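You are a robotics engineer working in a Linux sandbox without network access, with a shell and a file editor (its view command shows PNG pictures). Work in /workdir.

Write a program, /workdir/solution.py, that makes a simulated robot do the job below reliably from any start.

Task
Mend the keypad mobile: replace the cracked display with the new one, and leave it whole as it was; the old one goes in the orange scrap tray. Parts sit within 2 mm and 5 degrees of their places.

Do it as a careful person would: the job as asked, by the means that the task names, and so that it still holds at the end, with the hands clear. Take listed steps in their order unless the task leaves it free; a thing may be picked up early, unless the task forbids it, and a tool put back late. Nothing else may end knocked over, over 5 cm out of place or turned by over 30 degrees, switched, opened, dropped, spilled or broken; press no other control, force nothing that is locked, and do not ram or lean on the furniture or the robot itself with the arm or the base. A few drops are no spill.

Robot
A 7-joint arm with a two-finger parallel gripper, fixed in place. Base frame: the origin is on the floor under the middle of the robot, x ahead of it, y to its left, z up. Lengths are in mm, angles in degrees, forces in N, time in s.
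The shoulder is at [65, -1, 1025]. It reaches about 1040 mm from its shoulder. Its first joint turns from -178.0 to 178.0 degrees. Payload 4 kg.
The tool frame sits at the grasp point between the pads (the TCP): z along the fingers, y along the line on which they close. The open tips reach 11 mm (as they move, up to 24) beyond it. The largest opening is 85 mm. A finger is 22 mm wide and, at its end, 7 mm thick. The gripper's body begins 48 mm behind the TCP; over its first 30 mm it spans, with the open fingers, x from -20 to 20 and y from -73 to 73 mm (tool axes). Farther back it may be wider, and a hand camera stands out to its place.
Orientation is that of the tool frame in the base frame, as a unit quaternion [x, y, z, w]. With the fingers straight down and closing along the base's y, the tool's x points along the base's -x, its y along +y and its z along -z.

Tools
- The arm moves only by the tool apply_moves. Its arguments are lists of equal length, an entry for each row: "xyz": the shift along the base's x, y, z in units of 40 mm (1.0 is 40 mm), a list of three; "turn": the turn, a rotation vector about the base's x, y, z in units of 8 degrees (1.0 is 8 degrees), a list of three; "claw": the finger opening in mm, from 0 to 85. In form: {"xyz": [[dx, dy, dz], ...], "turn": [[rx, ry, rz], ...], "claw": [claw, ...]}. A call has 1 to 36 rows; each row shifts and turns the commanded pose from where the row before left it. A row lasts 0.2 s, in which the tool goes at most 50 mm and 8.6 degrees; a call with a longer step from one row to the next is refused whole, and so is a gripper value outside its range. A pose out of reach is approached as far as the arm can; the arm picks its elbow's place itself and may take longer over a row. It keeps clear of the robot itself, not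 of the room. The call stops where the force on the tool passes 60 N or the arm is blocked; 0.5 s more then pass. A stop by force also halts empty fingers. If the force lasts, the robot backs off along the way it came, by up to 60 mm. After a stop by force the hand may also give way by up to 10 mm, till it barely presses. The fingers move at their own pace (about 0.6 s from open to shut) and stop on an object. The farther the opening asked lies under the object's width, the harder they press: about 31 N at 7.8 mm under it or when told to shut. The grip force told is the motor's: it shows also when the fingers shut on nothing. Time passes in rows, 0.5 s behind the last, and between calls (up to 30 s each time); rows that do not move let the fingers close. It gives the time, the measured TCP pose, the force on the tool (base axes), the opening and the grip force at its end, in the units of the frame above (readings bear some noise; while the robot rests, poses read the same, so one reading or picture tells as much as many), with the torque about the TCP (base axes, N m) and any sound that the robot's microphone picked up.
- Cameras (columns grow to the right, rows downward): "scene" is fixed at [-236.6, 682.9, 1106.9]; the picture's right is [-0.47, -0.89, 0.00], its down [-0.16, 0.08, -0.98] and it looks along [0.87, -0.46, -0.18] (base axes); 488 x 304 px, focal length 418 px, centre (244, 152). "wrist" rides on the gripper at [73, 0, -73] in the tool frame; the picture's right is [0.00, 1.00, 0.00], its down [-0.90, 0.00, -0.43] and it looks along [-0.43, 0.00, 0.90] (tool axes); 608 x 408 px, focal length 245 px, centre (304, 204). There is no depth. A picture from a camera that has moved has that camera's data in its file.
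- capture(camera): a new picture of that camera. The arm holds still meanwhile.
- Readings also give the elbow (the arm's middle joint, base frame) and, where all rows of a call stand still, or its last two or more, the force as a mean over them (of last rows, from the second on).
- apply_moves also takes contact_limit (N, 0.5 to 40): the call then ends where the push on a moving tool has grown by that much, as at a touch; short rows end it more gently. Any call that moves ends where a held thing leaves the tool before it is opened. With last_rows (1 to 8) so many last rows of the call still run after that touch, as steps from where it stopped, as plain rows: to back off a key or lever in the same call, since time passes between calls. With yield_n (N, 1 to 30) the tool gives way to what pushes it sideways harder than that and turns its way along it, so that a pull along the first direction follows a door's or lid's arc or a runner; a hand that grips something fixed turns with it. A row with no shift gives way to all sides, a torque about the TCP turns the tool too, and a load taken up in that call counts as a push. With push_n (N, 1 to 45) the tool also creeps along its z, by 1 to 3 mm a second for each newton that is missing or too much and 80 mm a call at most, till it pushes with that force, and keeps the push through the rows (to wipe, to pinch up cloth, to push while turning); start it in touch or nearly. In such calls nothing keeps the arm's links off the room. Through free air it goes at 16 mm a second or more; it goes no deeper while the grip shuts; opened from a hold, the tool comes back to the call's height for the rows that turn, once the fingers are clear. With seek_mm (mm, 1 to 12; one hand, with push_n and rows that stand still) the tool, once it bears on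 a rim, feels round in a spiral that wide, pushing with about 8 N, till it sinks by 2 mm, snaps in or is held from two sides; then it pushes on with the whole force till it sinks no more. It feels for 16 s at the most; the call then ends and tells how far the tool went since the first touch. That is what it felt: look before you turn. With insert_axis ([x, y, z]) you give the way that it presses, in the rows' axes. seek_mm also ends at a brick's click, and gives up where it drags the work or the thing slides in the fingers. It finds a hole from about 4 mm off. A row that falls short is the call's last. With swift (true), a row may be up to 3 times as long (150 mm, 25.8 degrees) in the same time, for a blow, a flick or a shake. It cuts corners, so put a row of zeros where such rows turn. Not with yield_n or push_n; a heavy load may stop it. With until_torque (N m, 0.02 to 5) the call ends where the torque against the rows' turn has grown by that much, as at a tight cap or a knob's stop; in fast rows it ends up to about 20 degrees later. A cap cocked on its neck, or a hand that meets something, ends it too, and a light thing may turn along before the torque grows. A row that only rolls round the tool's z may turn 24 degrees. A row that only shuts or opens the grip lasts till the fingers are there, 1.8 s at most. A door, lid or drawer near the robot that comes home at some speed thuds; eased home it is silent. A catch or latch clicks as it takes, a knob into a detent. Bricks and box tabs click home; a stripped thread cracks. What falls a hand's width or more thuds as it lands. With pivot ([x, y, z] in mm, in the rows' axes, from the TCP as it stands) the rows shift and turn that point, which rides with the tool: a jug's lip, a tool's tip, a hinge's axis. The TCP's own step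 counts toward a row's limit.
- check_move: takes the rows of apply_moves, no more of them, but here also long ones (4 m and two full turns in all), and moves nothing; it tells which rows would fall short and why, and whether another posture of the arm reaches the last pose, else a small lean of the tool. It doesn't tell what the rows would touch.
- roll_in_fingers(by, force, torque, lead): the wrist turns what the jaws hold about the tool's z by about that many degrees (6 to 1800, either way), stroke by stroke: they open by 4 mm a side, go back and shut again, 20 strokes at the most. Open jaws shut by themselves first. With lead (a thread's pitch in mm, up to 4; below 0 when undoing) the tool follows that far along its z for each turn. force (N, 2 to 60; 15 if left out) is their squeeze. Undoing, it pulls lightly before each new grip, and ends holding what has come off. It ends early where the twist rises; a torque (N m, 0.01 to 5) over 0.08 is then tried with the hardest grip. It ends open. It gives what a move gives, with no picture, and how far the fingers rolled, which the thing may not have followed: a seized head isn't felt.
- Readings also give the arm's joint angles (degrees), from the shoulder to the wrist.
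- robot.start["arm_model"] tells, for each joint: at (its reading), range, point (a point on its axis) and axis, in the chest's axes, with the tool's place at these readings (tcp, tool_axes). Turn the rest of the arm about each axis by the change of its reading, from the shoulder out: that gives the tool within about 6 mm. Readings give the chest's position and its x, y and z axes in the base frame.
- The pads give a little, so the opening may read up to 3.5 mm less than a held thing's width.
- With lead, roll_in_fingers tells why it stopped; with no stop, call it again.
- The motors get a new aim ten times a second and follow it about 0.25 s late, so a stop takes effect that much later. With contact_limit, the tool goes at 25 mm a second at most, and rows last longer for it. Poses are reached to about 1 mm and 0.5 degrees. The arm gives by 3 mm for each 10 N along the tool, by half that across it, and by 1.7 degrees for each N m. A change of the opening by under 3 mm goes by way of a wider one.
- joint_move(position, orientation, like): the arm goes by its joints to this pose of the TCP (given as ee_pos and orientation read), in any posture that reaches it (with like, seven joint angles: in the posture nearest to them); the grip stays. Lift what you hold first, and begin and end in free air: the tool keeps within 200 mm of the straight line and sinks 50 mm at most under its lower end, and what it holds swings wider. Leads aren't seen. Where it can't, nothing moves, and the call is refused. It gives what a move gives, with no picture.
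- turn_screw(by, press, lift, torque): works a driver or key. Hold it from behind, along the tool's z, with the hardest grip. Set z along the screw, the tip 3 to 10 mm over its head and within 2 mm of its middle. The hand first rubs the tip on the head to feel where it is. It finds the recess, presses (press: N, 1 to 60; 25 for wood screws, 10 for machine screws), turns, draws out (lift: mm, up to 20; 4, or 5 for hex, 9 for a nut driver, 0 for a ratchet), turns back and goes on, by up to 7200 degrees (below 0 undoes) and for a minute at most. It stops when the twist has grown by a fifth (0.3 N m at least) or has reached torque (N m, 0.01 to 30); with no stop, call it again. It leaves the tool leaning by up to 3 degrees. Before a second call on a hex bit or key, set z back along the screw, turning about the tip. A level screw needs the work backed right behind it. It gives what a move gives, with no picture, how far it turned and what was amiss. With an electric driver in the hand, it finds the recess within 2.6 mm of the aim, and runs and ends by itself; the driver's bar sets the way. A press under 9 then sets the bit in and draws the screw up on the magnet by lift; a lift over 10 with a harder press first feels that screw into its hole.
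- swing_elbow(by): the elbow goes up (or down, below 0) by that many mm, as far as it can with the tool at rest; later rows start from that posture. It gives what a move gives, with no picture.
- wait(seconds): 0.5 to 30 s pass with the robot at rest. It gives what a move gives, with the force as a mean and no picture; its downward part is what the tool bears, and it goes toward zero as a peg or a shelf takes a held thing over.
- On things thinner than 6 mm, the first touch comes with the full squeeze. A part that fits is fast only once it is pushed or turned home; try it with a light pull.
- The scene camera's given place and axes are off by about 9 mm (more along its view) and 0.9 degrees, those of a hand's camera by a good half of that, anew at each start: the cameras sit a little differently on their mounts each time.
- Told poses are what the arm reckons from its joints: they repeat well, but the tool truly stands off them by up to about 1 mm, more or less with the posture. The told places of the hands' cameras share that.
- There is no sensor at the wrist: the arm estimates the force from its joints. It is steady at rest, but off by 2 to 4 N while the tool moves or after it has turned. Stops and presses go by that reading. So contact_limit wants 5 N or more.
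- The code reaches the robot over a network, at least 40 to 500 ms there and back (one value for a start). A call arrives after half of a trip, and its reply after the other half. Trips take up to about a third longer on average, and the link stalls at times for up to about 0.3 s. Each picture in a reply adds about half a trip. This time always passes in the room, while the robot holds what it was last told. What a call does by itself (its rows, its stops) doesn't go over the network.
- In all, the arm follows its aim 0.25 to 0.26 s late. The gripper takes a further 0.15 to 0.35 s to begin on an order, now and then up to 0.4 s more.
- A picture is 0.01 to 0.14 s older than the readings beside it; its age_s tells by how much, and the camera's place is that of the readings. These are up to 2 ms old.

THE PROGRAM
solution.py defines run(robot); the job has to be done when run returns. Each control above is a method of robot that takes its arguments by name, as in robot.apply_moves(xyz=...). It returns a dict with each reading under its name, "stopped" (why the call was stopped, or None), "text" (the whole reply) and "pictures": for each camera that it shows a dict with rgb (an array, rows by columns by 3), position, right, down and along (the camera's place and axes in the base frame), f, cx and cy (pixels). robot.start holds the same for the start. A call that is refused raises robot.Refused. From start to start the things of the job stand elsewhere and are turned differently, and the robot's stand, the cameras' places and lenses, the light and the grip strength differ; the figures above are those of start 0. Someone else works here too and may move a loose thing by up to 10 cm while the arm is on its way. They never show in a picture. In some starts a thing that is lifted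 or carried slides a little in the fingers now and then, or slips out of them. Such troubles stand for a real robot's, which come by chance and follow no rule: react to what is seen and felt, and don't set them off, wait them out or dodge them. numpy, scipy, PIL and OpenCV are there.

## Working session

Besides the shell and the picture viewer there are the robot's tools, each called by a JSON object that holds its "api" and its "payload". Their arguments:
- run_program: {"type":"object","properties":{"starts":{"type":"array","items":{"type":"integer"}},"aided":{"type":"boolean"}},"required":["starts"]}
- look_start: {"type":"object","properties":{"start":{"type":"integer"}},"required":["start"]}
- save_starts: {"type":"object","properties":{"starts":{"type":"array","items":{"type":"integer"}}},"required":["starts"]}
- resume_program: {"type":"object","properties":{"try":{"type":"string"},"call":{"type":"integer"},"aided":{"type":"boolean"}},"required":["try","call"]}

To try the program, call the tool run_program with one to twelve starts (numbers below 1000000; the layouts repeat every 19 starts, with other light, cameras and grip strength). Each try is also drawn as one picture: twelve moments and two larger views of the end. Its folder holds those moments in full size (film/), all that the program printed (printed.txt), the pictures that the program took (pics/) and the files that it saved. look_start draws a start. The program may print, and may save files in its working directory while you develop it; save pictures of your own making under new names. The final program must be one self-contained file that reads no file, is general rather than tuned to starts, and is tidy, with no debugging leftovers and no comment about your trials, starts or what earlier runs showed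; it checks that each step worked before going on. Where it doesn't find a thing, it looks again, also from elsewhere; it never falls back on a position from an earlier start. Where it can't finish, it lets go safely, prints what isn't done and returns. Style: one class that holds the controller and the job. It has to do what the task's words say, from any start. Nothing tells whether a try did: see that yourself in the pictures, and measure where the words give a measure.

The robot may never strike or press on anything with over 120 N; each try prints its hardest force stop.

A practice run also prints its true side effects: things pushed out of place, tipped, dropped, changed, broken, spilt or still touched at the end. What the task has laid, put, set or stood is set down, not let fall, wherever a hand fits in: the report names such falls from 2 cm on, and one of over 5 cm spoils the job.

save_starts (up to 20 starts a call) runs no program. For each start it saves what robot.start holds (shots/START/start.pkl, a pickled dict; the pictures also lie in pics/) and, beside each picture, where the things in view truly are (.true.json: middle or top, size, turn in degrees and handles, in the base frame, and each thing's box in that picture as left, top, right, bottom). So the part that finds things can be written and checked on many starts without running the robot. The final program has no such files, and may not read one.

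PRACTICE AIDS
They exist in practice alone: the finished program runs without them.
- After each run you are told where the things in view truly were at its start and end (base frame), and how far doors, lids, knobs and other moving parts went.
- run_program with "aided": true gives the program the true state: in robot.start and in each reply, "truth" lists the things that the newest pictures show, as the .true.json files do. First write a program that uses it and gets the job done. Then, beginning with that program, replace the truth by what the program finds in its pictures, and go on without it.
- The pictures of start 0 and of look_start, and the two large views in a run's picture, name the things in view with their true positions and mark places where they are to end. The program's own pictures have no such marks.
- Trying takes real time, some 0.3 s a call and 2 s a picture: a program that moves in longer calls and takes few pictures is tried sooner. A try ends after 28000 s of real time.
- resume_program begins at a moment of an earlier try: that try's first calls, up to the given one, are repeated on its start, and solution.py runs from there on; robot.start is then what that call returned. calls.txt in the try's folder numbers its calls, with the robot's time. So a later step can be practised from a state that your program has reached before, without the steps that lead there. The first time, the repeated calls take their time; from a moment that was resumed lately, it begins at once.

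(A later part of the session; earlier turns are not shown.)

```bash
cd /workdir && wc -l dev/main.py && sed -n 1,520p dev/main.py
```

```text
1038 dev/main.py
"""Replace the cracked display of a keypad phone.

The front cover and the steel frame are pulled off and laid on the bench, the
cracked display goes into the scrap tray, the new one into its seat, and frame
and cover are snapped back on. Things are found by fitting their outlines to
the wrist camera's pictures; that camera is first calibrated on the phone.

Poses are 4 x 4 matrices in mm. A thing's frame lies in the middle of its top
face, with x towards the phone's earpiece and z up.
"""
import re
from functools import cache
from itertools import product
from types import SimpleNamespace

import cv2
import numpy as np
from numpy.linalg import inv, norm
from scipy.spatial.transform import Rotation

# Weights of R, G and B whose sum is higher inside an outline than outside it.
RED, NOT_RED = (1, -1, 0), (-1, 1, 0)
YELLOW, ORANGE = (0.5, 0.5, -1), (1, 0, -1)
DARK, ANY_COLOUR = (-0.4, -0.4, -0.2), (0, 0, 0)

# An outline is a list of rectangles: x from, x to, half width, z, corner radius, colour and
# the height of the wall under the edge (below zero where that wall faces inwards).
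DISPLAY_OUTLINE = [(-22.0, 22.0, 17.0, 0, 2, ANY_COLOUR, 3.2),
                   (-17.0, 20.4, 15.4, 0, 2, DARK, 0),
                   (-21.3, -18.4, 10.0, 0, 2, ORANGE, 0)]
OUTLINES = {
    "phone": [(-55.9, 55.9, 23.4, 0, 9, RED, 0),
              (-49.2, -4.5, 18.2, 0, 3, NOT_RED, 0),
              (9.0, 46.3, 15.3, 0, 3, NOT_RED, 0),
              (-77.9, 77.9, 37.9, -23.1, 4, YELLOW, 0)],
    "cover": [(-55.9, 55.9, 23.4, 0, 9, RED, 5.6),
              (-49.2, -4.5, 18.2, 0, 3, NOT_RED, -1.5),
              (9.0, 46.3, 15.3, 0, 3, NOT_RED, -1.5)],
    "frame": [(-23.5, 23.5, 18.5, 0, 2, ANY_COLOUR, 2.8),
              (-17.4, 20.8, 15.8, 0, 2, ANY_COLOUR, 0)],
    "cracked display": DISPLAY_OUTLINE,
    "new display": DISPLAY_OUTLINE,
    "cover's back": [(-55.9, 55.9, 23.4, 0, 9, RED, 5.6),
                     (-49.2, -4.5, 18.2, -4.1, 3, NOT_RED, -1.5),
                     (9.0, 46.3, 15.3, -4.1, 3, NOT_RED, -1.5)],
    "frame's back": [(-23.5, 23.5, 18.5, 0, 2, ANY_COLOUR, 2.8),
                     (-17.4, 20.8, 15.8, -1.3, 2, ANY_COLOUR, 0)],
    "display's back": DISPLAY_OUTLINE[:1],
}
SIZES = {"cover": (112, 47, 5.6), "frame": (47, 37, 2.8), "cracked display": (44, 34, 3.2),
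         "new display": (44, 34, 3.2), "tray": (100, 80, 22), "rest": (30, 20, 13)}
# Where a part's top face sits in the phone: along the phone, and over the bench.
SEATS = {"cover": (0, 29.6), "frame": (26, 27.8), "cracked display": (26, 27.2),
         "new display": (26, 27.2)}
# Heights over the bench.
TRAY_FLOOR, REST, BOARD, KEYS, HOVER, SURVEY = 4.0, 13.0, 24.0, 31.0, 60.0, 125.0
# The open phone in its holder, as blocks: x from, x to, half width and height over the bench.
# The last is the keypad, with a margin because a light push unclips it.
BLOCKS = [(-78, 78, 38, 6.5), (-25.5, 25.5, 31, 19), (-63, 63, 11, 19),
          (-50, 50, 23.5, 24), (-56, 56, 17.5, 24), (-49, -4.5, 17, 32.3)]
# The strip of bench, across the phone, in which the hand has room to work.
LANE = (-72.0, 15.0)
# Where parts are laid down if the bench is bare there: along and across the phone.
COVER_SPOT, FRAME_SPOT, SPARE_SPOT = (-240, -15), (-125, -15), (-150, -65)

FINGERS_DOWN = np.diag([-1.0, 1.0, -1.0, 1.0])
SHOULDER = np.array([60.0, 0.0, 1025.0])
WRIST_TO_TCP, WRIST_REACH = 310.0, 726.0
FINGER_WIDTH, GENTLE_GRIP = 22.0, 14.0

# How far a fit may stray from its guess: x, y, z in mm and the turns in degrees.
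LYING = (20, 20, 0.02, 0.02, 0.02, 20)
LEVEL = (20, 20, 20, 0.02, 0.02, 20)
FREE = (20, 20, 10, 25, 25, 20)
GRIPPED = (10, 0.3, 0.02, 0.02, 0.02, 0.5)
SHIFTED = (10, 0.01, 0.02, 0.02, 0.02, 0.02)
SLID = (10, 0.01, 5, 0.02, 15, 0.02)


def pose(shift=(0, 0, 0), turn=(0, 0, 0)):
    matrix = np.eye(4)
    matrix[:3, :3] = cv2.Rodrigues(np.radians(np.array(turn, float)))[0]
    matrix[:3, 3] = shift
    return matrix


def turn_of(matrix):
    return Rotation.from_matrix(matrix[:3, :3]).as_rotvec(degrees=True)


def yaw_of(matrix):
    return np.degrees(np.arctan2(matrix[1, 0], matrix[0, 0]))


def tilt_of(matrix):
    return np.degrees(np.arccos(min(1.0, abs(matrix[2, 2]))))


def distance(first, second):
    return norm(first[:2, 3] - second[:2, 3])


def differs(matrix, others):
    return all(norm((matrix - other) @ (20, 0, 0, 1)) > 4 for other in others)


def moved(matrix, points):
    return points @ matrix[:3, :3].T + matrix[:3, 3]


def raised(matrix, by):
    return pose((0, 0, by)) @ matrix


def levelled(matrix, z):
    return pose((*matrix[:2, 3], z), (0, 0, yaw_of(matrix)))


def is_handy(heading):
    """Whether the wrist can be turned by this much from the phone's direction."""
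    return (heading + 142) % 360 < 190


def tip_length(opening):
    """How far the fingertips reach beyond the TCP; they swing on 57.5 mm links."""
    return np.sqrt(57.5 ** 2 - (opening / 2 - 5.5) ** 2) - 33.0


def clearance(points, margin):
    """How far points in the bench's frame stay over the bench and the blocks, these grown by a margin."""
    x, y, z = points.T
    ground = [top * ((x0 - margin < x) & (x < x1 + margin) & (abs(y) < half + margin))
              for x0, x1, half, top in BLOCKS]
    return (z - np.max(ground, axis=0)).min()


@cache
def outline_of(shape, spacing=2.0):
    """Points along a shape's outline, each with its outward normal, colour, wall and rectangle."""
    rows = []
    for ring, (x0, x1, half, z, corner, colour, wall) in enumerate(OUTLINES[shape]):
        along = np.linspace(x0 + corner, x1 - corner, max(0, int((x1 - x0 - 2 * corner) / spacing)))
        across = np.linspace(corner - half, half - corner, int(2 * (half - corner) / spacing))
        for side, end in ((-1, x0), (1, x1)):
            rows += [(x, side * half, z, 0, side, 0, *colour, wall, ring) for x in along]
            rows += [(end, y, z, side, 0, 0, *colour, wall, ring) for y in across]
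    rows = np.array(rows, float)
    return SimpleNamespace(points=rows[:, :3], normals=rows[:, 3:6], colours=rows[:, 6:9],
                           walls=rows[:, 9], rings=rows[:, 10])


def edge_layers(image):
    """For every 10 degrees, where the image has an edge that faces that way and stands out from clutter."""
    dy, dx = np.gradient(image, axis=(0, 1))
    xx, xy, yy = (dx * dx).sum(2), (dx * dy).sum(2), (dy * dy).sum(2)
    shares = [(xx * np.cos(a) ** 2 + xy * np.sin(2 * a) + yy * np.sin(a) ** 2) / (xx + yy + 3)
              for a in np.radians(range(0, 180, 10))]
    layers = [cv2.GaussianBlur(cv2.dilate(np.float32(share) ** 16, np.ones((2, 2))), (3, 3), 0)
              for share in shares]
    return [layer - 0.7 * cv2.blur(layer, (11, 11)) - 0.5 * layers[index - 9]
            for index, layer in enumerate(layers)]


def robust_solve(misfit, values, spread, scale):
    """Gauss-Newton steps on pixel errors, with outliers damped and the values drawn to zero."""
    prior = np.diag(1 / np.square(spread, dtype=float))
    errors = misfit(values)
    slope = np.array([(misfit(values + step) - errors) / 1e-4
                      for step in 1e-4 * np.eye(len(values))])
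    change = np.zeros(len(values))
    for _ in range(6):
        weighted = slope / (1 + ((errors + change @ slope) / scale) ** 2)
        change = -np.linalg.solve(weighted @ slope.T + prior, weighted @ errors + prior @ values)
    return values + change


class PhoneRepair:
    """The arm's controller, its sight and the repair. A step that fails raises RuntimeError."""

    def __init__(self, robot):
        self.robot = robot
        self.reply = robot.start
        self.aim = self.tool            # the commanded pose of the TCP
        self.claw = 85.0                # the commanded opening
        self.squeeze = 4.5              # how far under a part's width gives a gentle grip
        self.snapped = False            # whether a catch was heard to take since the last pick
        self.camera_error = np.zeros(7)  # shift, turn and zoom of the wrist camera
        self.bench = None               # frame on the bench under the phone's middle
        self.places = {}                # where each thing was last seen or left
        self.spots = {}                 # where each part may be put aside
        self.overturned = {}            # whether each part lies on its face
        self.misses = 0                 # grasps in a row that took nothing
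        self.held = None                # the name of the part in the fingers
        self.in_hand = None             # its pose in the tool frame
        self.span = None                # and its width between the fingers

    # ------------------------------------------------------------------ the job

    def run(self):
        steps = [
            ("find the phone", self.find_phone),
            ("calibrate the camera", self.calibrate),
            ("find the new display and the tray", self.find_supplies),
            ("take the cover off", self.take_off, "cover", COVER_SPOT),
            ("take the frame off", self.take_off, "frame", FRAME_SPOT),
            ("scrap the cracked display", self.scrap_display),
            ("fit the new display", self.mount_display),
            ("snap the frame on", self.mount_frame),
            ("snap the cover on", self.mount_cover),
            ("leave the phone whole", self.check_keypad)]
        for index, (_, step, *arguments) in enumerate(steps):
            try:
                step(*arguments)
            except (RuntimeError, self.robot.Refused) as trouble:
                left = ", ".join(title for title, *_ in steps[index:])
                print(f"Stopped: {trouble}. Not done: {left}.")
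                break
        else:
            print("The display is replaced and the phone is closed.")
        self.withdraw()

    def take_off(self, name, spot):
        self.spots[name] = self.free_spot(name, spot)
        self.transfer(name, self.put_aside, self.is_aside)

    def scrap_display(self):
        self.transfer("cracked display", self.put_in_tray, self.is_in_tray)

    def mount_display(self):
        self.transfer("new display", self.lay_in_seat, self.is_seated)

    def mount_frame(self):
        self.transfer("frame", self.snap_on, self.make_fast, self.mount_display)

    def mount_cover(self):
        self.transfer("cover", self.snap_on, self.make_fast, self.mount_frame)

    def check_keypad(self):
        """The keys, and not the green board, must show in the cover's window."""
        self.travel(self.bench @ FINGERS_DOWN)
        window = self.top_view(self.look(), self.bench @ pose((-27, 0, KEYS)), 18, 14)
        red, green, blue = window.transpose(2, 0, 1)
        if np.mean((green > 1.25 * red + 5) & (green > 1.1 * blue)) > 0.4:
            raise RuntimeError("the keypad is missing")

    def transfer(self, name, put, done, check_beneath=None):
        """Pick a part up wherever it lies and put it away, until it is seen in its place."""
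        attempts = 0
        for _ in range(16):
            self.locate(name)
            if done(name):
                return
            if self.misses % 3 == 2 and self.underside(name) < BOARD - 2:
                self.nudge(name)
            elif self.overturned[name] and name != "cracked display":
                self.turn_over(name)
            elif self.grip_angle(name):
                self.lay_out(name)
            elif attempts >= 3 and check_beneath:
                if self.lay_out(name):
                    attempts = 0
                    check_beneath()
            elif self.pick(name):
                attempts += 1
                put(name)
        raise RuntimeError(f"the {name} could not be brought to its place")

    def withdraw(self):
        """Set down what is still held and lift the hand clear."""
        if self.bench is None:
            return
        if self.held:
            self.touch(80)
            self.release()
        self.rise(SURVEY)

    # --------------------------------------------------------------- setting up

    def find_phone(self):
        """Look round from high up, beginning where the arm stands."""
        x, y = self.aim[:2, 3] - SHOULDER[:2]
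        first = np.degrees(np.arctan2(y, x))
        self.move(raised(self.aim, 1130 - self.aim[2, 3]), claw=85)
        for swing in (0, 35, -35, 70, -70, 18, -18, 105, -105):
            bearing = np.clip(first + swing, -150, 150)
            lookout = pose(SHOULDER, (0, 0, bearing)) @ pose((470, 0, 105), (0, 0, -35)) @ FINGERS_DOWN
            self.change_posture(lookout, [bearing, 20, 0, 70, 0, 90, 145])
            phone = self.spot_phone(self.look())
            if phone is not None:
                self.move(phone @ pose((30, -50, 170)) @ FINGERS_DOWN)
                phone = self.spot_phone(self.look())
            if phone is not None:
                self.bench = raised(phone, -SEATS["cover"][1])
                return
            self.move(raised(self.aim, 1130 - self.aim[2, 3]))
        raise RuntimeError("the phone is nowhere to be seen")

    def spot_phone(self, view):
        """The red patch that fits the cover and its yellow holder; its size tells its distance."""
        red, green, blue = view.image.transpose(2, 0, 1)
        mask = (red > 1.4 * green + 8) & (red > 1.25 * blue) & (red - green > 1.5 * (green - blue))
        mask = cv2.morphologyEx(mask.astype(np.uint8), cv2.MORPH_CLOSE, np.ones((5, 5), np.uint8))
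        camera = self.camera(view)
        fits = []
        for contour in cv2.findContours(mask, cv2.RETR_EXTERNAL, cv2.CHAIN_APPROX_NONE)[0]:
            rays = np.c_[(contour[:, 0] - view.centre) / view.f, np.ones(len(contour))] @ camera[:3, :3].T
            if len(contour) < 60 or rays[:, 2].max() > -0.2:
                continue
            middle, sides, yaw = cv2.minAreaRect((-rays[:, :2] / rays[:, 2:]).astype(np.float32))
            yaw += 90 * (sides[1] > sides[0])
            for length in (106, 109, 112):
                centre = camera[:3, 3] + np.array([*middle, -1]) * length / max(sides)
                fits += [self.fit([view], "phone", pose(centre, (0, 0, yaw + flip)), LEVEL, 5)
                         for flip in (0, 180)]
        best = max(fits, key=lambda fit: fit.score, default=None)
        return levelled(best.pose, best.pose[2, 3]) if best and best.score > 0.6 else None

    def calibrate(self):
        """Measure the bench's height by touch, and the camera's error and the phone's place by sight."""
        views = []
        for shift, yaw in (((0, -25, 125), 0), ((0, 0, 80), 65), ((0, 0, 80), 30),
                           ((-20, -5, 75), -35), ((35, 0, 70), 5), ((0, 0, 65), -4)):
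            self.move(self.bench @ pose(shift, (0, 0, yaw)) @ FINGERS_DOWN)
            views.append(self.look())
        self.adjust(views, 0.01)
        self.travel(self.free_spot("frame", FRAME_SPOT) @ FINGERS_DOWN, claw=40)
        self.move(raised(self.aim, -15))
        if not self.touch(50):
            raise RuntimeError("the bench was not felt where it was seen")
        felt = self.tool[2, 3] - tip_length(self.reply["width"]) - self.bench[2, 3]
        self.bench = raised(self.bench, felt)
        self.camera_error[:3] += felt * views[0].told[2, :3]
        self.rise(HOVER)
        if self.adjust(views, 10) < 0.6:
            raise RuntimeError("the pictures of the phone do not agree")
        self.places = {name: self.seat(name) for name in ("cover", "frame", "cracked display")}

    def adjust(self, views, trust_in_height):
        """Fit the camera's error and the phone's pose to all views; gives the share of edges that fit."""
        outline = outline_of("phone")
        guess = self.seat("cover")
        values = np.r_[self.camera_error, np.zeros(6)]
        spread = [6, 6, 10, 1, 1, 1, 0.004, 20, 20, 0.1 / trust_in_height, 0.05, 0.05, 5]

        def misfit(values):
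            self.camera_error = values[:7]
            return self.edge_errors(edges, guess @ pose(values[7:10], values[10:]))

        for reach in (12, 8, 5, 3, 2, 2):
            phone = guess @ pose(values[7:10], values[10:])
            edges = [self.find_edges(view, phone, outline, reach) for view in views]
            values = robust_solve(misfit, values, spread, reach / 4)
            errors = misfit(values)
        phone = guess @ pose(values[7:10], values[10:])
        self.bench = levelled(phone, phone[2, 3] - SEATS["cover"][1])
        return np.sum(abs(errors) < 0.8) / (len(views) * len(outline.points))

    def find_supplies(self):
        """Make sure of the new display and the tray before the phone is opened."""
        for name in ("new display", "tray"):
            self.places[name] = self.places.get("new display", self.bench) @ pose((130, 0, 0))
            self.search(name)
        self.places["rest"] = self.places["new display"]

    def seat(self, name):
        along, height = SEATS[name]
        return self.bench @ pose((along, 0, height))

    # ----------------------------------------------------------- handling parts

    def pick(self, name, lean=0.0, along=0.0):
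        """Grip a part by two opposite sides and lift it level; tells whether it came along."""
        place, span = self.places[name], SIZES[name][self.grip_angle(name) % 180 == 0]
        grasp = self.plan_grasp(name, span, lean, along)
        self.misses += 1
        self.travel(grasp, claw=span + 7)
        self.descend(raised(grasp, 3), tolerance=0.6)
        gentle = span - self.squeeze
        if norm(self.tool[:3, 3] - grasp[:3, 3]) < 5:
            self.move(raised(self.aim, max(-4, grasp[2, 3] - self.tool[2, 3])))
            self.grip(gentle)
        if abs(self.reply["width"] - span) > 1.5:
            self.grip(max(span + 7, self.reply["width"] + 3))
            return False
        self.squeeze = np.clip(self.squeeze * GENTLE_GRIP / (self.reply["finger_force"] + 0.1), 2.8, 6)
        if self.is_clipped(name):
            self.grip(span - 12)
        self.held, self.span, self.snapped = name, span, False
        self.in_hand = inv(grasp) @ place
        self.in_hand[:3, 3] = (inv(self.tool) @ place)[:3, 3] * (1, 0, 1)
        self.move(raised(self.aim, 8), step=1.5)
        if "pop" in self.sounds() and distance(place, self.seat(name)) > 10:
            self.move(raised(self.aim, -10.5), step=1)      # The keypad came along: press it back.
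            self.release()
        if self.held:
            self.misses = 0
            self.claw = gentle
        return self.carry(levelled(place, 0))

    def plan_grasp(self, name, span, lean, along):
        """The TCP's pose for a pick. The rounded tips hold a part only if they reach its underside."""
        place, depth = self.places[name], SIZES[name][2]
        if name == "cover":
            depth += -1.0 if self.is_clipped(name) else 0.5
        elif tilt_of(place) < 8 and REST - 2 < self.underside(name) < REST + 5:
            depth += 0.8
        else:
            depth += 2.3 if self.is_clipped(name) or tilt_of(place) > 8 else 1.8
        hold = place @ pose((along, 0, -depth), (0, 0, self.grip_angle(name)))
        # The hand follows the part's slope, but does not lean into what stands behind the phone.
        slope = -np.degrees(np.arcsin(hold[2, 0]))
        most = 8 if place[:3, 2] @ self.bench[:3, 1] > 0.3 else 30
        lean += np.clip(slope, -most, most) - slope
        corner = FINGER_WIDTH / 2 * abs(np.sin(np.radians(lean)))
        # Where a part has fallen on the phone, the tips must not close on the keypad or the body.
        fallen = self.underside(name) > 1.5 and not self.is_seated(name, slack=5)
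        swept = np.array([(x * FINGER_WIDTH / 2, side * (span / 2 + y), 0)
                          for x in (-1, 0, 1) for side in (-1, 1) for y in (0, 5, 10)])
        plans = []
        for shift in range(-16, 17, 4):
            tips = hold @ pose((shift, 0, corner), (0, lean, 0))
            sunk = -clearance(moved(inv(self.bench) @ tips, swept), 0.7)
            lift = fallen * max(0, sunk - 0.5 - 0.4 * (self.misses % 3))
            plans.append((lift + 0.12 * abs(shift), raised(tips, lift)))
        return min(plans, key=lambda plan: plan[0])[1] @ pose((0, 0, tip_length(span))) @ FINGERS_DOWN

    def grip_angle(self, name):
        """The hand's turn against a part: 0 or 180 takes it by its sides, 90 or 270 by its ends."""
        place = inv(self.bench) @ self.places[name]
        by_ends = abs(place[2, 1]) > max(0.12, 2 * abs(place[2, 0]))
        if self.misses % 6 >= 3 and tilt_of(place) < 15 and not self.is_seated(name, slack=5):
            by_ends = not by_ends
        angle = 90 if by_ends and name != "cover" else 0
        return angle if is_handy(yaw_of(place) + angle) else angle + 180

    def check_hold(self, spread):
        """Whether the part is still in the fingers; measures anew how it sits there."""
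        views = [self.look()]
        if not self.held:
            return False
        expected = self.tool @ self.in_hand
        best = self.fit(views, self.held, expected, spread, 3)
        others = [self.fit(views, self.held, expected @ pose((slide, 0, 0), (0, pitch, 0)), SLID, 4)
                  for slide in range(-12, 13, 3) for pitch in (-16, -8, 0, 8, 16)]
        other = max(others, key=lambda fit: fit.score)
        if other.score > best.score + 0.12:
            best = other
        self.in_hand = inv(self.tool) @ best.pose
        return True

    def let_go(self):
        """Note that the part has left the fingers, and where."""
        self.places[self.held] = self.tool @ self.in_hand
        self.held = None

    def release(self):
        if self.held:
            self.let_go()
            self.grip(self.reply["width"] + 5)
        self.move(raised(self.aim, 12), step=3)

    def carry(self, place):
        """Bring the held part over a place, low over the bench; tells whether it arrived."""
        if self.held:
            self.travel(place @ inv(self.in_hand))
        return self.held is not None

    def carry_to_seat(self, name):
        return self.check_hold(GRIPPED) and self.carry(self.seat(name)) and self.check_hold(SHIFTED)

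    def set_down(self, name, ground):
        place = raised(ground, SIZES[name][2])
        if self.carry(place):
            self.descend(raised(place, 3) @ inv(self.in_hand), tolerance=3)
            if self.held:
                self.touch(10)
            self.release()

    def put_aside(self, name):
        self.set_down(name, self.spots[name])

    def put_in_tray(self, name):
        self.locate("tray")
        self.set_down(name, raised(self.places["tray"], TRAY_FLOOR - SIZES["tray"][2]))

    def lay_in_seat(self, name):
        """Lay the display between the ribs on the board."""
        if self.carry_to_seat(name):
            self.descend(raised(self.seat(name), 2.2) @ inv(self.in_hand), tolerance=0.25)
            self.release()

    def snap_on(self, name):
        """Press the frame or the cover onto its seat, a little further aside each time it sticks."""
        if not self.carry_to_seat(name):
            return
        for x, y in ((0, 0), (0, -0.6), (0.7, 0), (-0.7, 0), (0, 0.6), (0, 0)):
            self.descend(self.seat(name) @ pose((x, y, 3.3)) @ inv(self.in_hand), tolerance=0.25)
            self.move(raised(self.aim, -5.5), step=1)
            if self.held and not self.snapped:
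                self.wiggle(1.5)
            if self.snapped or not self.held:
                break
        self.release()

    def make_fast(self, name):
        """Press a part that lies on its seat home; tells whether it then sits flush and latched."""
        if not self.is_seated(name, slack=2.5):
            return False
        # The tips come down on the side bars, clear of the glass and the keys.
        along, opening = (10, 33) if name == "cover" else (0, 29)
        tips = self.seat(name) @ pose((along, 0, tip_length(opening))) @ FINGERS_DOWN
        self.travel(tips, claw=opening)
        self.descend(raised(tips, 4), tolerance=0.6)
        self.move(raised(self.aim, -10), step=1)
        if not self.snapped:
            self.wiggle(2.0)
        flush = self.tool[2, 3] - tips[2, 3] < 1.2
        self.locate(name)
        return self.snapped and flush and self.is_seated(name, slack=1.5)
```

```bash
cd /workdir && sed -n 520,1100p dev/main.py
```

```text
    def is_aside(self, name):
        return self.underside(name) < 1.5 and distance(self.places[name], self.spots.get(name, self.bench)) < 25

    def is_in_tray(self, name):
        return 2 < self.underside(name) < 7 and distance(self.places[name], self.places["tray"]) < 40

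    def is_seated(self, name, slack=0.0):
        offset = inv(self.seat(name)) @ self.places[name]
        return (abs(offset[:2, 3]).max() < 0.85 + slack / 2 and abs(offset[2, 3]) < 0.85 + slack
                and norm(turn_of(offset)) < 2 + slack)

    def is_clipped(self, name):
        return name in ("cover", "frame") and self.is_seated(name, slack=1.5)

    def underside(self, name):
        """How high over the bench a part lies."""
        return self.places[name][2, 3] - SIZES[name][2] - self.bench[2, 3]

    # ------------------------------------------------------- parts that lie badly

    def lay_out(self, name, yaw=0):
        """Lay a part on the bare bench, as near to a yaw as the wrist allows; tells whether it was picked."""
        self.spots[name] = self.free_spot(name, SPARE_SPOT)
        angle = self.grip_angle(name)
        heading = np.clip((yaw + angle + 225) % 360 - 225, -150, 35)
        if not self.pick(name):
            return False
        self.set_down(name, self.spots[name] @ pose(turn=(0, 0, heading - angle)))
        return True

    def turn_over(self, name):
        """Take a part with the hand leaning one way, and stand it past upright by leaning the other."""
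        place = self.places[name]
        heading = yaw_of(inv(self.bench) @ place @ pose(turn=(0, 0, self.grip_angle(name))))
        if not self.is_aside(name) or abs(heading + 28) > 6:
            self.lay_out(name, -28 - 180 * (self.grip_angle(name) == 180))
            return
        self.places[name] = place @ pose(turn=(0, 0, self.grip_angle(name)))
        half, ground = SIZES[name][0] / 2, self.spots[name] @ pose(turn=(0, 0, 25))
        if self.pick(name, lean=62, along=half - 14):
            standing = ground @ pose((half, 0, 3), (0, -107, 0)) @ pose((half, 0, 0))
            target = standing @ inv(self.in_hand)
            self.move(raised(target, 20), step=10)
            self.descend(target, tolerance=2)
            self.release()
            self.places[name] = raised(ground, SIZES[name][2])

    def nudge(self, name):
        """Push a part that cannot be gripped towards the open bench, with the shut fingertips."""
        place, plans = inv(self.bench) @ self.places[name], []
        for angle, offset, stroke in product((0, 90, 180, 270), (0, -8, 8), (60, 25)):
            edge = place @ pose(turn=(0, 0, angle)) @ pose((-SIZES[name][angle % 180 > 0] / 2, offset, 0))
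            start = levelled(edge, edge[2, 3] - SIZES[name][2] + 0.8 - tilt_of(place) / 15) @ pose((-16, 0, 0))
            swept = moved(start, np.array(list(product(range(-11, stroke + 12, 5), (-8, 8), [0]))))
            x, y = place[:2, 3] + stroke * start[:2, 0]
            if (clearance(swept, 1) > 0 and self.avoids_others(name, swept)
                    and min(LANE[0], place[1, 3] - 5) < y < max(LANE[1], place[1, 3] + 5)):
                plans.append((np.hypot(x / 2, y) - abs(offset), self.bench @ start, stroke))
        self.misses += 1
        if plans:
            _, start, stroke = max(plans, key=lambda plan: plan[0])
            about = 0 if is_handy(yaw_of(inv(self.bench) @ start)) else 180
            hand = start @ pose((0, 0, tip_length(0)), (0, 0, about)) @ FINGERS_DOWN
            self.travel(hand, claw=0)
            self.descend(hand, tolerance=1)
            push = pose(stroke * start[:3, 0])
            self.move(push @ self.aim, step=4, contact_limit=10)
            self.places[name] = push @ self.places[name]

    def avoids_others(self, name, points):
        """Whether points in the bench's frame keep off every known thing but the named one."""
        return not any((abs(moved(inv(place) @ self.bench, points) * (2, 2, 0)) < np.add(SIZES[other], 4)).all(1).any()
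                       for other, place in self.places.items() if other != name)

    # ------------------------------------------------------------ finding things

    def locate(self, name):
        """Measure a thing's pose; search if it is not where it was left."""
        if not self.close_in(name, self.places[name]):
            self.search(name)

    def search(self, name):
        """Look for a thing from several places round where it was last known, then from lower down."""
        along = (inv(self.bench) @ self.places[name])[0, 3]
        for height, across in ((SURVEY, -20), (HOVER + 10, -55), (HOVER + 10, 10)):
            for shift in (0, -80, 80, -160, 160, -240):
                lookout = self.bench @ pose((np.clip(along + shift, -320, 380), across, 0))
                if any(self.close_in(name, fit.pose) for fit in self.inspect(name, lookout, height)[:2]):
                    return
        raise RuntimeError(f"the {name} is nowhere to be seen")

    def close_in(self, name, near):
        """Follow a thing until it is seen right under the hand; tells whether it is."""
        for _ in range(4):
            fits = self.inspect(name, near, HOVER)
            if not fits:
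                break
            if distance(fits[0].pose, near) < 10:
                self.places[name], self.overturned[name] = fits[0].pose, fits[0].shape != name
                return True
            near = fits[0].pose
        return False

    def inspect(self, name, near, height):
        """Look at a place from two sides; gives the fits of a thing round there, the best first."""
        place = inv(self.bench) @ near
        x, y = moved(place, np.array([0, 0, 30]))[:2]       # A slanting part shows best from its front.
        heading = yaw_of(place) if abs(yaw_of(place)) < 48 else 0
        over = self.bench @ pose((x, min(y, LANE[1] + 15), 0), (0, 0, heading))
        views = []
        for shift in (85 - SIZES[name][0] / 2, 0):
            lookout = over @ pose((shift, 0, 0)) @ FINGERS_DOWN
            self.travel(lookout, *((HOVER, None) if self.held else (height, 70)))
            views.append(self.look())
        if name == "tray":
            return self.detect_tray(views[1], near)
        return [self.settle(name, fit) for fit in self.detect(views, name, near, int(height))]

    def detect(self, views, name, near, radius):
        """A part's fit at its expected pose if that is convincing, else the best that the views show."""
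        shapes = name, name.split()[-1] + "'s back"
        fits = self.ranked(name, [self.fit(views, shape, raised(near, by), FREE, 4)
                                  for shape in shapes for by in (0, -2)])[:1]
        # The frame's edges are always faint against a display.
        if fits and name == "frame" and distance(fits[0].pose, self.seat(name)) < 2:
            return fits
        for guesses, enough in ((self.plain_guesses, 0.8), (self.leaning_guesses, 0.8 * (name == "frame"))):
            if fits and fits[0].score > enough:
                break
            found = self.ranked(name, [fit for shape in shapes for guess in guesses(views, shape, near, radius)
                                       for fit in self.try_guess(views, shape, guess)])[:3]
            found = self.ranked(name, found + [self.polish(fit) for fit in found])
            better = found and (not fits or found[0].score > fits[0].score + 0.06)
            fits = found + fits if better else fits + found
        return fits

    def settle(self, name, fit):
        """On a surface of known height a part's pose can be measured more exactly."""
        thickness = SIZES[name][2]
        for height in (thickness, TRAY_FLOOR + thickness, REST + thickness, SEATS[name][1]):
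            z = self.bench[2, 3] + height
            if abs(fit.pose[2, 3] - z) < 1.4 and tilt_of(fit.pose) < 2.5:
                return self.fit(fit.views, fit.shape, levelled(fit.pose, z), LYING, 2)
        return fit

    def plain_guesses(self, views, shape, near, radius):
        """Poses at which a shape stands out from its background or lies about level."""
        for view in views:
            yield from (guess for guess in self.trace(view, shape) if distance(guess, near) < radius + 50)
            for height in (3, 8, 16, 22, 28, 34):
                yield from self.match(view, shape, pose((*near[:2, 3], self.bench[2, 3] + height)), radius, 8)

    def leaning_guesses(self, views, shape, near, radius):
        """Poses in the slanting planes that touch the phone or its holder."""
        centre = np.array([*(inv(self.bench) @ near)[:2, 3], 15])
        if abs(centre[0]) > 120 or shape == "frame's back":
            return
        corners = np.array([(x, y, top) for *ends, half, top in BLOCKS[1:] for x in ends for y in (-half, half)])
        for bearing, tilt in product(np.arange(0, 360, 22.5), range(15, 65, 10)):
            slant = pose(turn=(0, 0, bearing)) @ pose(turn=(0, tilt, 0))
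            normal = slant[:3, 2]
            gap = max(corners @ normal) - centre @ normal
            foot = centre + gap * normal * (1, 1, 0) / norm(normal[:2]) ** 2
            for lift, view in product((3, -4), views):
                plane = self.bench @ pose(foot + lift * normal) @ slant
                if norm(foot - centre) < radius + 30 and self.shows(view, plane):
                    yield from self.match(view, shape, plane, 60, 3)

    def try_guess(self, views, shape, guess):
        """Fits from a guess, to those views that show the place."""
        views = [view for view in views if self.shows(view, guess)]
        if views:
            yield self.fit(views, shape, guess, FREE, 4)
            for view in views:
                yield self.fit(views, shape, self.fit([view], shape, guess, FREE, 6).pose, FREE, 6)

    def has_room(self, shape, place, slack):
        """Whether a shape at a pose is near the bench without being sunk in it or in the phone."""
        points = moved(inv(self.bench) @ place, outline_of(shape, 5.0).points)
        return clearance(points, -slack) > -slack and clearance(points, slack) < 20 + slack

    def ranked(self, name, fits):
        """The distinct fits that can be a certain part, the best first."""
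        kept, least = [], 0.42 if name == "cover" else 0.52
        for fit in sorted(fits, key=lambda fit: -fit.score):
            if (fit.score > least and tilt_of(fit.pose) < 70 and self.has_room(fit.shape, fit.pose, 2)
                    and differs(fit.pose, [other.pose for other in kept]) and self.looks_like(name, fit)):
                kept.append(fit)
        return kept

    def trace(self, view, shape):
        """The poses at which a shape would cover one of the picture's evenly coloured rings."""
        x, y = outline_of(shape).points[:, :2].max(0) - 0.8
        corners = np.array([(x, y, 0), (-x, y, 0), (-x, -y, 0), (x, -y, 0)])
        shades = np.log(cv2.resize(view.image, None, fx=2, fy=2) + 30)
        slope = norm(np.gradient(cv2.GaussianBlur(shades, (0, 0), 1), axis=(0, 1)), axis=(0, 3))
        guesses = []
        for limit in (0.02, 0.035, 0.06, 0.09):
            for contour in cv2.findContours(np.uint8(slope < limit), cv2.RETR_LIST, cv2.CHAIN_APPROX_SIMPLE)[0]:
                hull = cv2.convexHull(contour, clockwise=True)
                quad = cv2.approxPolyDP(hull, 0.04 * cv2.arcLength(hull, True), True)
                if len(quad) != 4 or not 3000 < cv2.contourArea(quad) < 80000:
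                    continue
                rays = (quad[:, 0] / 2 - view.centre) / view.f
                for first in range(4):
                    _, turns, shifts, errors = cv2.solvePnPGeneric(
                        corners, np.roll(rays, first, 0), np.eye(3), None, flags=cv2.SOLVEPNP_IPPE)
                    guesses += [self.camera(view) @ pose(shift[:, 0], np.degrees(turn[:, 0]))
                                for turn, shift, error in zip(turns, shifts, errors) if error * shift[2] < 1.5]
        return [guess for guess in guesses if guess[2, 2] > 0.4 and -20 < guess[2, 3] - self.bench[2, 3] < 50]

    def polish(self, fit):
        """Fit anew from poses nearby, for as long as that helps."""
        nudges = np.r_[np.eye(6), -np.eye(6)] * (1.5, 1.5, 2.5, 7, 7, 3)
        while True:
            best = max((self.fit(fit.views, fit.shape, fit.pose @ pose(nudge[:3], nudge[3:]), FREE, 4)
                        for nudge in nudges), key=lambda fit: fit.score)
            if best.score < fit.score + 0.02:
                return fit
            fit = best

    def detect_tray(self, view, near):
        """The rim's pose with the most orange inside and bench round it; fingers may hide some."""
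        length, width, height = SIZES["tray"]
        best, trays = 0.08, []
        for yaw in range(-120, 60, 4):
            rim = pose((*near[:2, 3], self.bench[2, 3] + height), (0, 0, yaw_of(self.bench) + yaw))
            red, green, blue = self.top_view(view, rim, 190, 190).transpose(2, 0, 1)
            orange = ((red > 1.35 * green) & (green - blue > 0.15 * (red - blue))
                      ) * np.clip((red - blue - 40) / 50, 0, 1)
            bare = np.float32(blue > 1.1 * red + 10)
            score = cv2.blur(orange - bare, (length, width)) * cv2.blur(bare, (length + 40, width + 40))
            _, share, _, (x, y) = cv2.minMaxLoc(cv2.blur(score, (5, 5)))
            if share > best:
                best, trays = share, [SimpleNamespace(shape="tray", pose=rim @ pose((x - 190, y - 190, 0)))]
        return trays

    def match(self, view, shape, plane, radius, count):
        """The poses in a plane at which the picture's edges best follow a shape's outline."""
        outline = outline_of(shape, 5.0)
        bearings = np.degrees(np.arctan2(outline.normals[:, 1], outline.normals[:, 0]))
        margin, size = int(norm(outline.points, axis=1).max()) + 2, 2 * radius + 1
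        layers = edge_layers(self.top_view(view, plane, radius + margin, radius + margin))
        guesses = []
        for yaw in range(0, 360, 4):
            cells = np.rint(moved(pose(turn=(0, 0, yaw)), outline.points)).astype(int) + margin
            votes = sum(layers[round((bearing + yaw) / 10) % 18][y:y + size, x:x + size]
                        for (x, y, _), bearing in zip(cells, bearings))
            for _ in range(3):
                _, best, _, (x, y) = cv2.minMaxLoc(votes)
                guesses.append((best, x - radius, y - radius, yaw))
                cv2.circle(votes, (x, y), 15, 0, -1)
        kept = []
        for _, x, y, yaw in sorted(guesses, reverse=True)[:15 * count]:
            guess = plane @ pose((x, y, 0), (0, 0, yaw))
            if len(kept) < count and self.has_room(shape, guess, 6) and differs(guess, kept):
                kept.append(guess)
        return kept

    def looks_like(self, name, fit):
        """Tell the frame and the two displays apart, by the orange flex and by the cracks."""
        if name == "cover":
            return True
        views = fit.views
        faces = [self.top_view(view, fit.pose @ pose((1.7, 0, 0)), 15, 12) for view in views]
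        if fit.shape == "display's back":
            other = self.places["new display" if name == "cracked display" else "cracked display"]
            apart = min(distance(fit.pose, other), distance(fit.pose, self.seat(name))) > 15
            return apart and fit.score > 0.75 and faces[0].min() > max(70, 0.5 * faces[0].max())
        if name == "frame":
            overturned = fit.pose[2, 3] < self.bench[2, 3] + 8 and self.groove(views[-1], fit.pose) > 0.06
            smooth = np.mean([self.roughness(view, fit.pose) for view in views]) < 0.11
            return smooth and self.flex(views, fit.pose) < 0.25 and overturned == (fit.shape != name)
        lines = [cv2.morphologyEx(face.mean(2), cv2.MORPH_TOPHAT, np.ones((5, 5))) for face in faces]
        cracked = max(np.percentile(bright[2:-2, 2:-2], 85) for bright in lines) > 15
        return self.flex(views, fit.pose) > 0.06 and cracked == (name == "cracked display")

    def roughness(self, view, place):
        """How much the colour changes from point to point round the frame's bars."""
        along, across = np.linspace(-22, 22, 12), np.linspace(-17.15, 17.15, 10)
        loop = ([(x, -17.15, 0) for x in along] + [(22.15, y, 0) for y in across]
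                + [(-x, 17.15, 0) for x in along] + [(x, -y, 0) for y in across for x in (-22.2, -20.5, -18.8)])
        colours = self.sample(view, self.project(view, place, np.array([loop])))[0]
        return abs(np.diff(np.log(abs(colours) + 20), axis=0)).max(1).mean()

    def groove(self, view, place):
        """How dark the line is that the skirt of an overturned frame draws along one of its bars."""
        depths = []
        for yaw, edge in ((0, 23.5), (90, 18.5), (180, 23.5), (270, 18.5)):
            x, y = np.meshgrid(np.arange(edge - 3.5, edge + 0.3, 0.25), np.arange(-12, 13))
            pixels = self.project(view, place @ pose(turn=(0, 0, yaw)), np.dstack([x, y, 0 * x]))
            profile = self.sample(view, pixels).min(2).mean(0)
            banks = np.minimum(np.maximum.accumulate(profile), np.maximum.accumulate(profile[::-1])[::-1])
            depths.append((banks - profile).max() / (profile.max() + 1))
        return max(depths)

    def flex(self, views, place):
        """How orange a part is where a display has its flex."""
        strip = np.concatenate([self.top_view(view, place @ pose((-20, 0, 0)), 2, 8) for view in views])
        red, green, blue = strip.transpose(2, 0, 1)
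        return np.percentile((np.minimum(red - green, 3 * (green - blue)) / (red + 30)).max(1), 70)

    def free_spot(self, name, wanted):
        """The bare piece of bench beyond the keypad that is nearest to the wanted one."""
        area = self.bench @ pose((-185, -15, 0))
        self.travel(area @ pose((-10, -25, 0)) @ FINGERS_DOWN, 170, claw=85)
        image = cv2.GaussianBlur(self.top_view(self.look(), area, 190, 120), (0, 0), 1.0)
        steps = norm(np.concatenate(np.gradient(image, axis=(0, 1)), axis=2), axis=2)
        taken = (steps > 0.05 * norm(image, axis=2) + 1) | (image[..., 2] <= 0.98 * image[..., 0])
        length, width, _ = SIZES[name]
        crowded = cv2.blur(taken.astype(np.float32), (length + 30, max(length, width + 36)))
        x, y = np.meshgrid(np.arange(-190, 191) - 185, np.arange(-120, 121) - 15)
        spots = np.dstack([x, y]) @ self.bench[:2, :2].T + self.bench[:2, 3]
        stretch = np.maximum(norm(spots - SHOULDER[:2], axis=2) - 700, 0)
        cost = (20000 * crowded + 20 * stretch + 200 * abs(y - np.clip(y, *LANE))
                + 3 * abs(x - wanted[0]) + 2 * abs(y - wanted[1]))
        return self.bench @ pose((x.flat[cost.argmin()], y.flat[cost.argmin()], 0))

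    # --------------------------------------------------------------------- sight

    def look(self):
        """Let the arm come to rest and take a picture."""
        self.send(np.zeros((1, 3)))
        picture = self.robot.capture(camera="wrist")["pictures"]["wrist"]
        told = pose(picture["position"])
        axes = np.array([picture["right"], picture["down"], picture["along"]]).T
        told[:3, :3] = Rotation.from_matrix(axes).as_matrix()
        image = cv2.GaussianBlur(np.asarray(picture["rgb"], np.float32), (0, 0), 0.6)
        return SimpleNamespace(image=image, told=told, f=picture["f"],
                               centre=np.array([picture["cx"], picture["cy"]]) - 0.5)

    def camera(self, view):
        return view.told @ pose(self.camera_error[:3], self.camera_error[3:6])

    def project(self, view, frame, points):
        """The pixels at which points, given in a frame, appear."""
        seen = moved(inv(self.camera(view)) @ frame, points)
        focal = view.f * (1 + self.camera_error[6])
        return seen[..., :2] / np.maximum(seen[..., 2:], 1) * focal + view.centre

    def shows(self, view, place):
        """Whether a place is well inside the picture, with its top towards the camera."""
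        sight = (inv(place) @ self.camera(view))[:3, 3]
        inside = abs(self.project(view, place, np.zeros(3)) - view.centre) < view.centre - 25
        return inside.all() and sight[2] > 0.33 * norm(sight)

    @staticmethod
    def sample(view, pixels):
        return cv2.remap(view.image, pixels.astype(np.float32), None, cv2.INTER_CUBIC)

    def top_view(self, view, plane, half_x, half_y):
        """The picture laid onto a plane, at one pixel per mm."""
        x, y = np.meshgrid(np.arange(-half_x, half_x + 1), np.arange(-half_y, half_y + 1))
        return self.sample(view, self.project(view, plane, np.dstack([x, y, 0 * x])))

    def find_edges(self, view, place, outline, reach):
        """The sharpest colour step within reach (in pixels) across each outline point."""
        points, normals, colours = outline.points, outline.normals, outline.colours
        pixels = self.project(view, place, points)
        along = self.project(view, place, points + np.cross((0, 0, 1), normals)) - pixels
        along /= norm(along, axis=1, keepdims=True) + 1e-9
        outward = along[:, ::-1] * (-1, 1)
        offsets = np.arange(-reach - 0.5, reach + 0.51, 0.25)
        line = pixels[:, None] + offsets[:, None] * outward[:, None]
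        profile = sum(self.sample(view, line + side * along[:, None]) for side in (-1, 0, 1)) / 3
        drop = profile[:, :-4] - profile[:, 4:]
        step = np.where(colours.any(1)[:, None], (drop * colours[:, None]).sum(2), norm(drop, axis=2))
        before, here, after = step[:, :-2], step[:, 1:-1], step[:, 2:]
        offsets = offsets[3:-3]
        peaks = here * ((here >= before) & (here > after) & (here > 5))
        best = np.arange(len(points)), (peaks / (1 + (2 * offsets / reach) ** 2)).argmax(1)
        bend = np.minimum(before - 2 * here + after, -1e-6)
        offset = offsets[best[1]] + 0.25 * np.clip(((before - after) / (2 * bend))[best], -1, 1)
        # An edge does not count if the wall under it shows too, or it is seen askance or not at all.
        sight = (inv(place) @ self.camera(view))[:3, 3] - points
        plain = outline.walls * (sight * normals).sum(1) < 0.6 * sight[:, 2]
        plain &= sight[:, 2] > 0.28 * norm(sight, axis=1)
        plain &= (abs(pixels - view.centre) < view.centre - reach - 2).all(1)
        found = plain & (peaks[best] > 0)
        return SimpleNamespace(view=view, sought=plain.sum(), points=points[found], rings=outline.rings[found],
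                               pixels=(pixels + offset[:, None] * outward)[found], outward=outward[found])

    def edge_errors(self, edges, place):
        """By how many pixels the outline, at a pose, lies outside the edges that were found."""
        return np.concatenate([((self.project(seen.view, place, seen.points) - seen.pixels)
                                * seen.outward).sum(1) for seen in edges])

    def fit(self, views, shape, guess, spread, reach):
        """Draw a shape's outline onto the pictures' edges; the score is the share that fits."""
        outline = outline_of(shape)

        def misfit(values):
            return self.edge_errors(edges, guess @ pose(values[:3], values[3:]))

        values = np.zeros(6)
        for span in (reach, (reach + 2) / 2, 2, 1.5):
            place = guess @ pose(values[:3], values[3:])
            edges = [self.find_edges(view, place, outline, span) for view in views]
            values = robust_solve(misfit, values, spread, span / 3)
        errors, rings = misfit(values), np.concatenate([seen.rings for seen in edges])
        for ring in set(rings):     # Blur and glare make a whole rectangle swell or shrink.
            errors[rings == ring] -= np.clip(np.median(errors[rings == ring]), -0.8, 0.8)
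        sought = max(sum(seen.sought for seen in edges), 0.8 * len(views) * len(outline.points))
        score = np.exp(-(errors / 0.8) ** 2).sum() / sought
        return SimpleNamespace(shape=shape, views=views, pose=guess @ pose(values[:3], values[3:]), score=score)

    # -------------------------------------------------------------------- motion

    @property
    def tool(self):
        """The measured pose of the TCP."""
        matrix = pose(self.reply["ee_pos"])
        matrix[:3, :3] = Rotation.from_quat(self.reply["orientation"]).as_matrix()
        return matrix

    def sounds(self):
        """What the catches were heard to do during the last call."""
        return re.findall(r"\b(?:snap|pop)\b", self.reply["text"])

    def send(self, shifts, turn=(0, 0, 0), **options):
        """Run rows of shifts (mm), each with the same turn; tells whether all of them ran."""
        self.reply = self.robot.apply_moves(
            xyz=(np.array(shifts) / 40).tolist(), turn=[(np.array(turn) / 8).tolist()] * len(shifts),
            claw=[float(self.claw)] * len(shifts), **options)
        for sound in self.sounds():
            self.snapped = sound == "snap"
        if self.held and self.reply["width"] < self.span - 1.5:
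            self.let_go()
        if self.reply["stopped"] or "out of reach" in self.reply["text"]:
            self.aim = self.tool
            return False
        return True

    def move(self, target, claw=None, step=40.0, **options):
        """Go straight to a pose; tells whether nothing stopped the arm."""
        self.claw = self.claw if claw is None else claw
        shift, turn = target[:3, 3] - self.aim[:3, 3], turn_of(target @ inv(self.aim))
        rows = int(max(norm(shift) / step, norm(turn) / 8)) + 1
        for done in range(0, rows, 36):
            if not self.send([shift / rows] * min(36, rows - done), turn / rows, **options):
                return False
        self.aim = target
        return True

    def change_posture(self, target, like):
        try:
            self.reply = self.robot.joint_move(
                position=target[:3, 3].tolist(), like=[float(angle) for angle in like],
                orientation=Rotation.from_matrix(target[:3, :3]).as_quat().tolist())
            self.aim = target
        except self.robot.Refused:
            self.move(target)

    def grip(self, opening):
        self.claw = min(85.0, opening)
        self.send(np.zeros((2, 3)))

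    @staticmethod
    def within_reach(target):
        """The pose, leaning towards the robot as much as the stretched arm needs."""
        outward = (target[:3, 3] - SHOULDER) * (1, 1, 0)
        axis = np.cross(outward, (0, 0, 1)) / norm(outward)
        leaning = target.copy()
        for lean in range(40):
            leaning[:3, :3] = pose(turn=lean * axis)[:3, :3] @ target[:3, :3]
            if norm(leaning[:3, 3] - WRIST_TO_TCP * leaning[:3, 2] - SHOULDER) < WRIST_REACH:
                break
        return leaning

    def rise(self, height):
        lift = self.bench[2, 3] + height - self.aim[2, 3]
        if lift > 1:
            self.move(self.within_reach(raised(self.aim, lift)), step=10 if self.held else 30)

    def travel(self, target, height=HOVER, claw=None):
        """Go to a height over a pose, never crossing lower than the hover height."""
        target = self.within_reach(raised(target, self.bench[2, 3] + height - target[2, 3]))
        self.rise(HOVER)
        if norm(turn_of(target @ inv(self.aim))) > 120:     # The short way round may be barred.
            self.move(pose(self.aim[:3, 3], (0, 0, yaw_of(self.bench) - 50)) @ FINGERS_DOWN)
        self.move(target, claw, step=20 if self.held else 40)

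    def descend(self, target, tolerance):
        """Go down to a pose in stages, taking out the error that the joints' friction leaves."""
        target = self.within_reach(target)
        if not self.move(raised(target, 4), step=5, contact_limit=10):
            return
        for stage, above in enumerate([2] + 14 * [0]):
            error = raised(target, above)[:3, 3] - self.tool[:3, 3]
            twist = turn_of(target @ inv(self.tool))[2]
            arrived = norm(error[:2]) < tolerance + 0.02 * stage and abs(error[2]) < max(tolerance, 0.7)
            blocked = self.tool[2, 3] - self.aim[2, 3] > 3.5
            if blocked or arrived and not above:
                return
            corrected = pose(turn=(0, 0, 0.7 * twist)) @ self.aim
            corrected[:3, 3] = self.aim[:3, 3] + np.clip(error * (0.8, 0.8, 1), -3, 3)
            corrected[2, 3] = max(corrected[2, 3], target[2, 3] - 2)
            self.move(corrected)

    def touch(self, depth):
        """Sink until the hand bears on something; tells whether it does."""
        floor = self.aim[2, 3] - depth
        while self.aim[2, 3] > floor + 0.5:
            self.move(raised(self.aim, floor - self.aim[2, 3]), step=2, contact_limit=6)
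            height = self.tool[2, 3]
            self.move(raised(self.aim, -1.5))
            if height - self.tool[2, 3] < 0.5:
                return True
        return False

    def wiggle(self, radius):
        """Circle once round the commanded place."""
        ring = [(radius * np.cos(a), radius * np.sin(a), 0) for a in np.arange(9) * np.pi / 4]
        self.send(np.diff([(0, 0, 0), *ring, (0, 0, 0)], axis=0))


def run(robot):
    PhoneRepair(robot).run()
```

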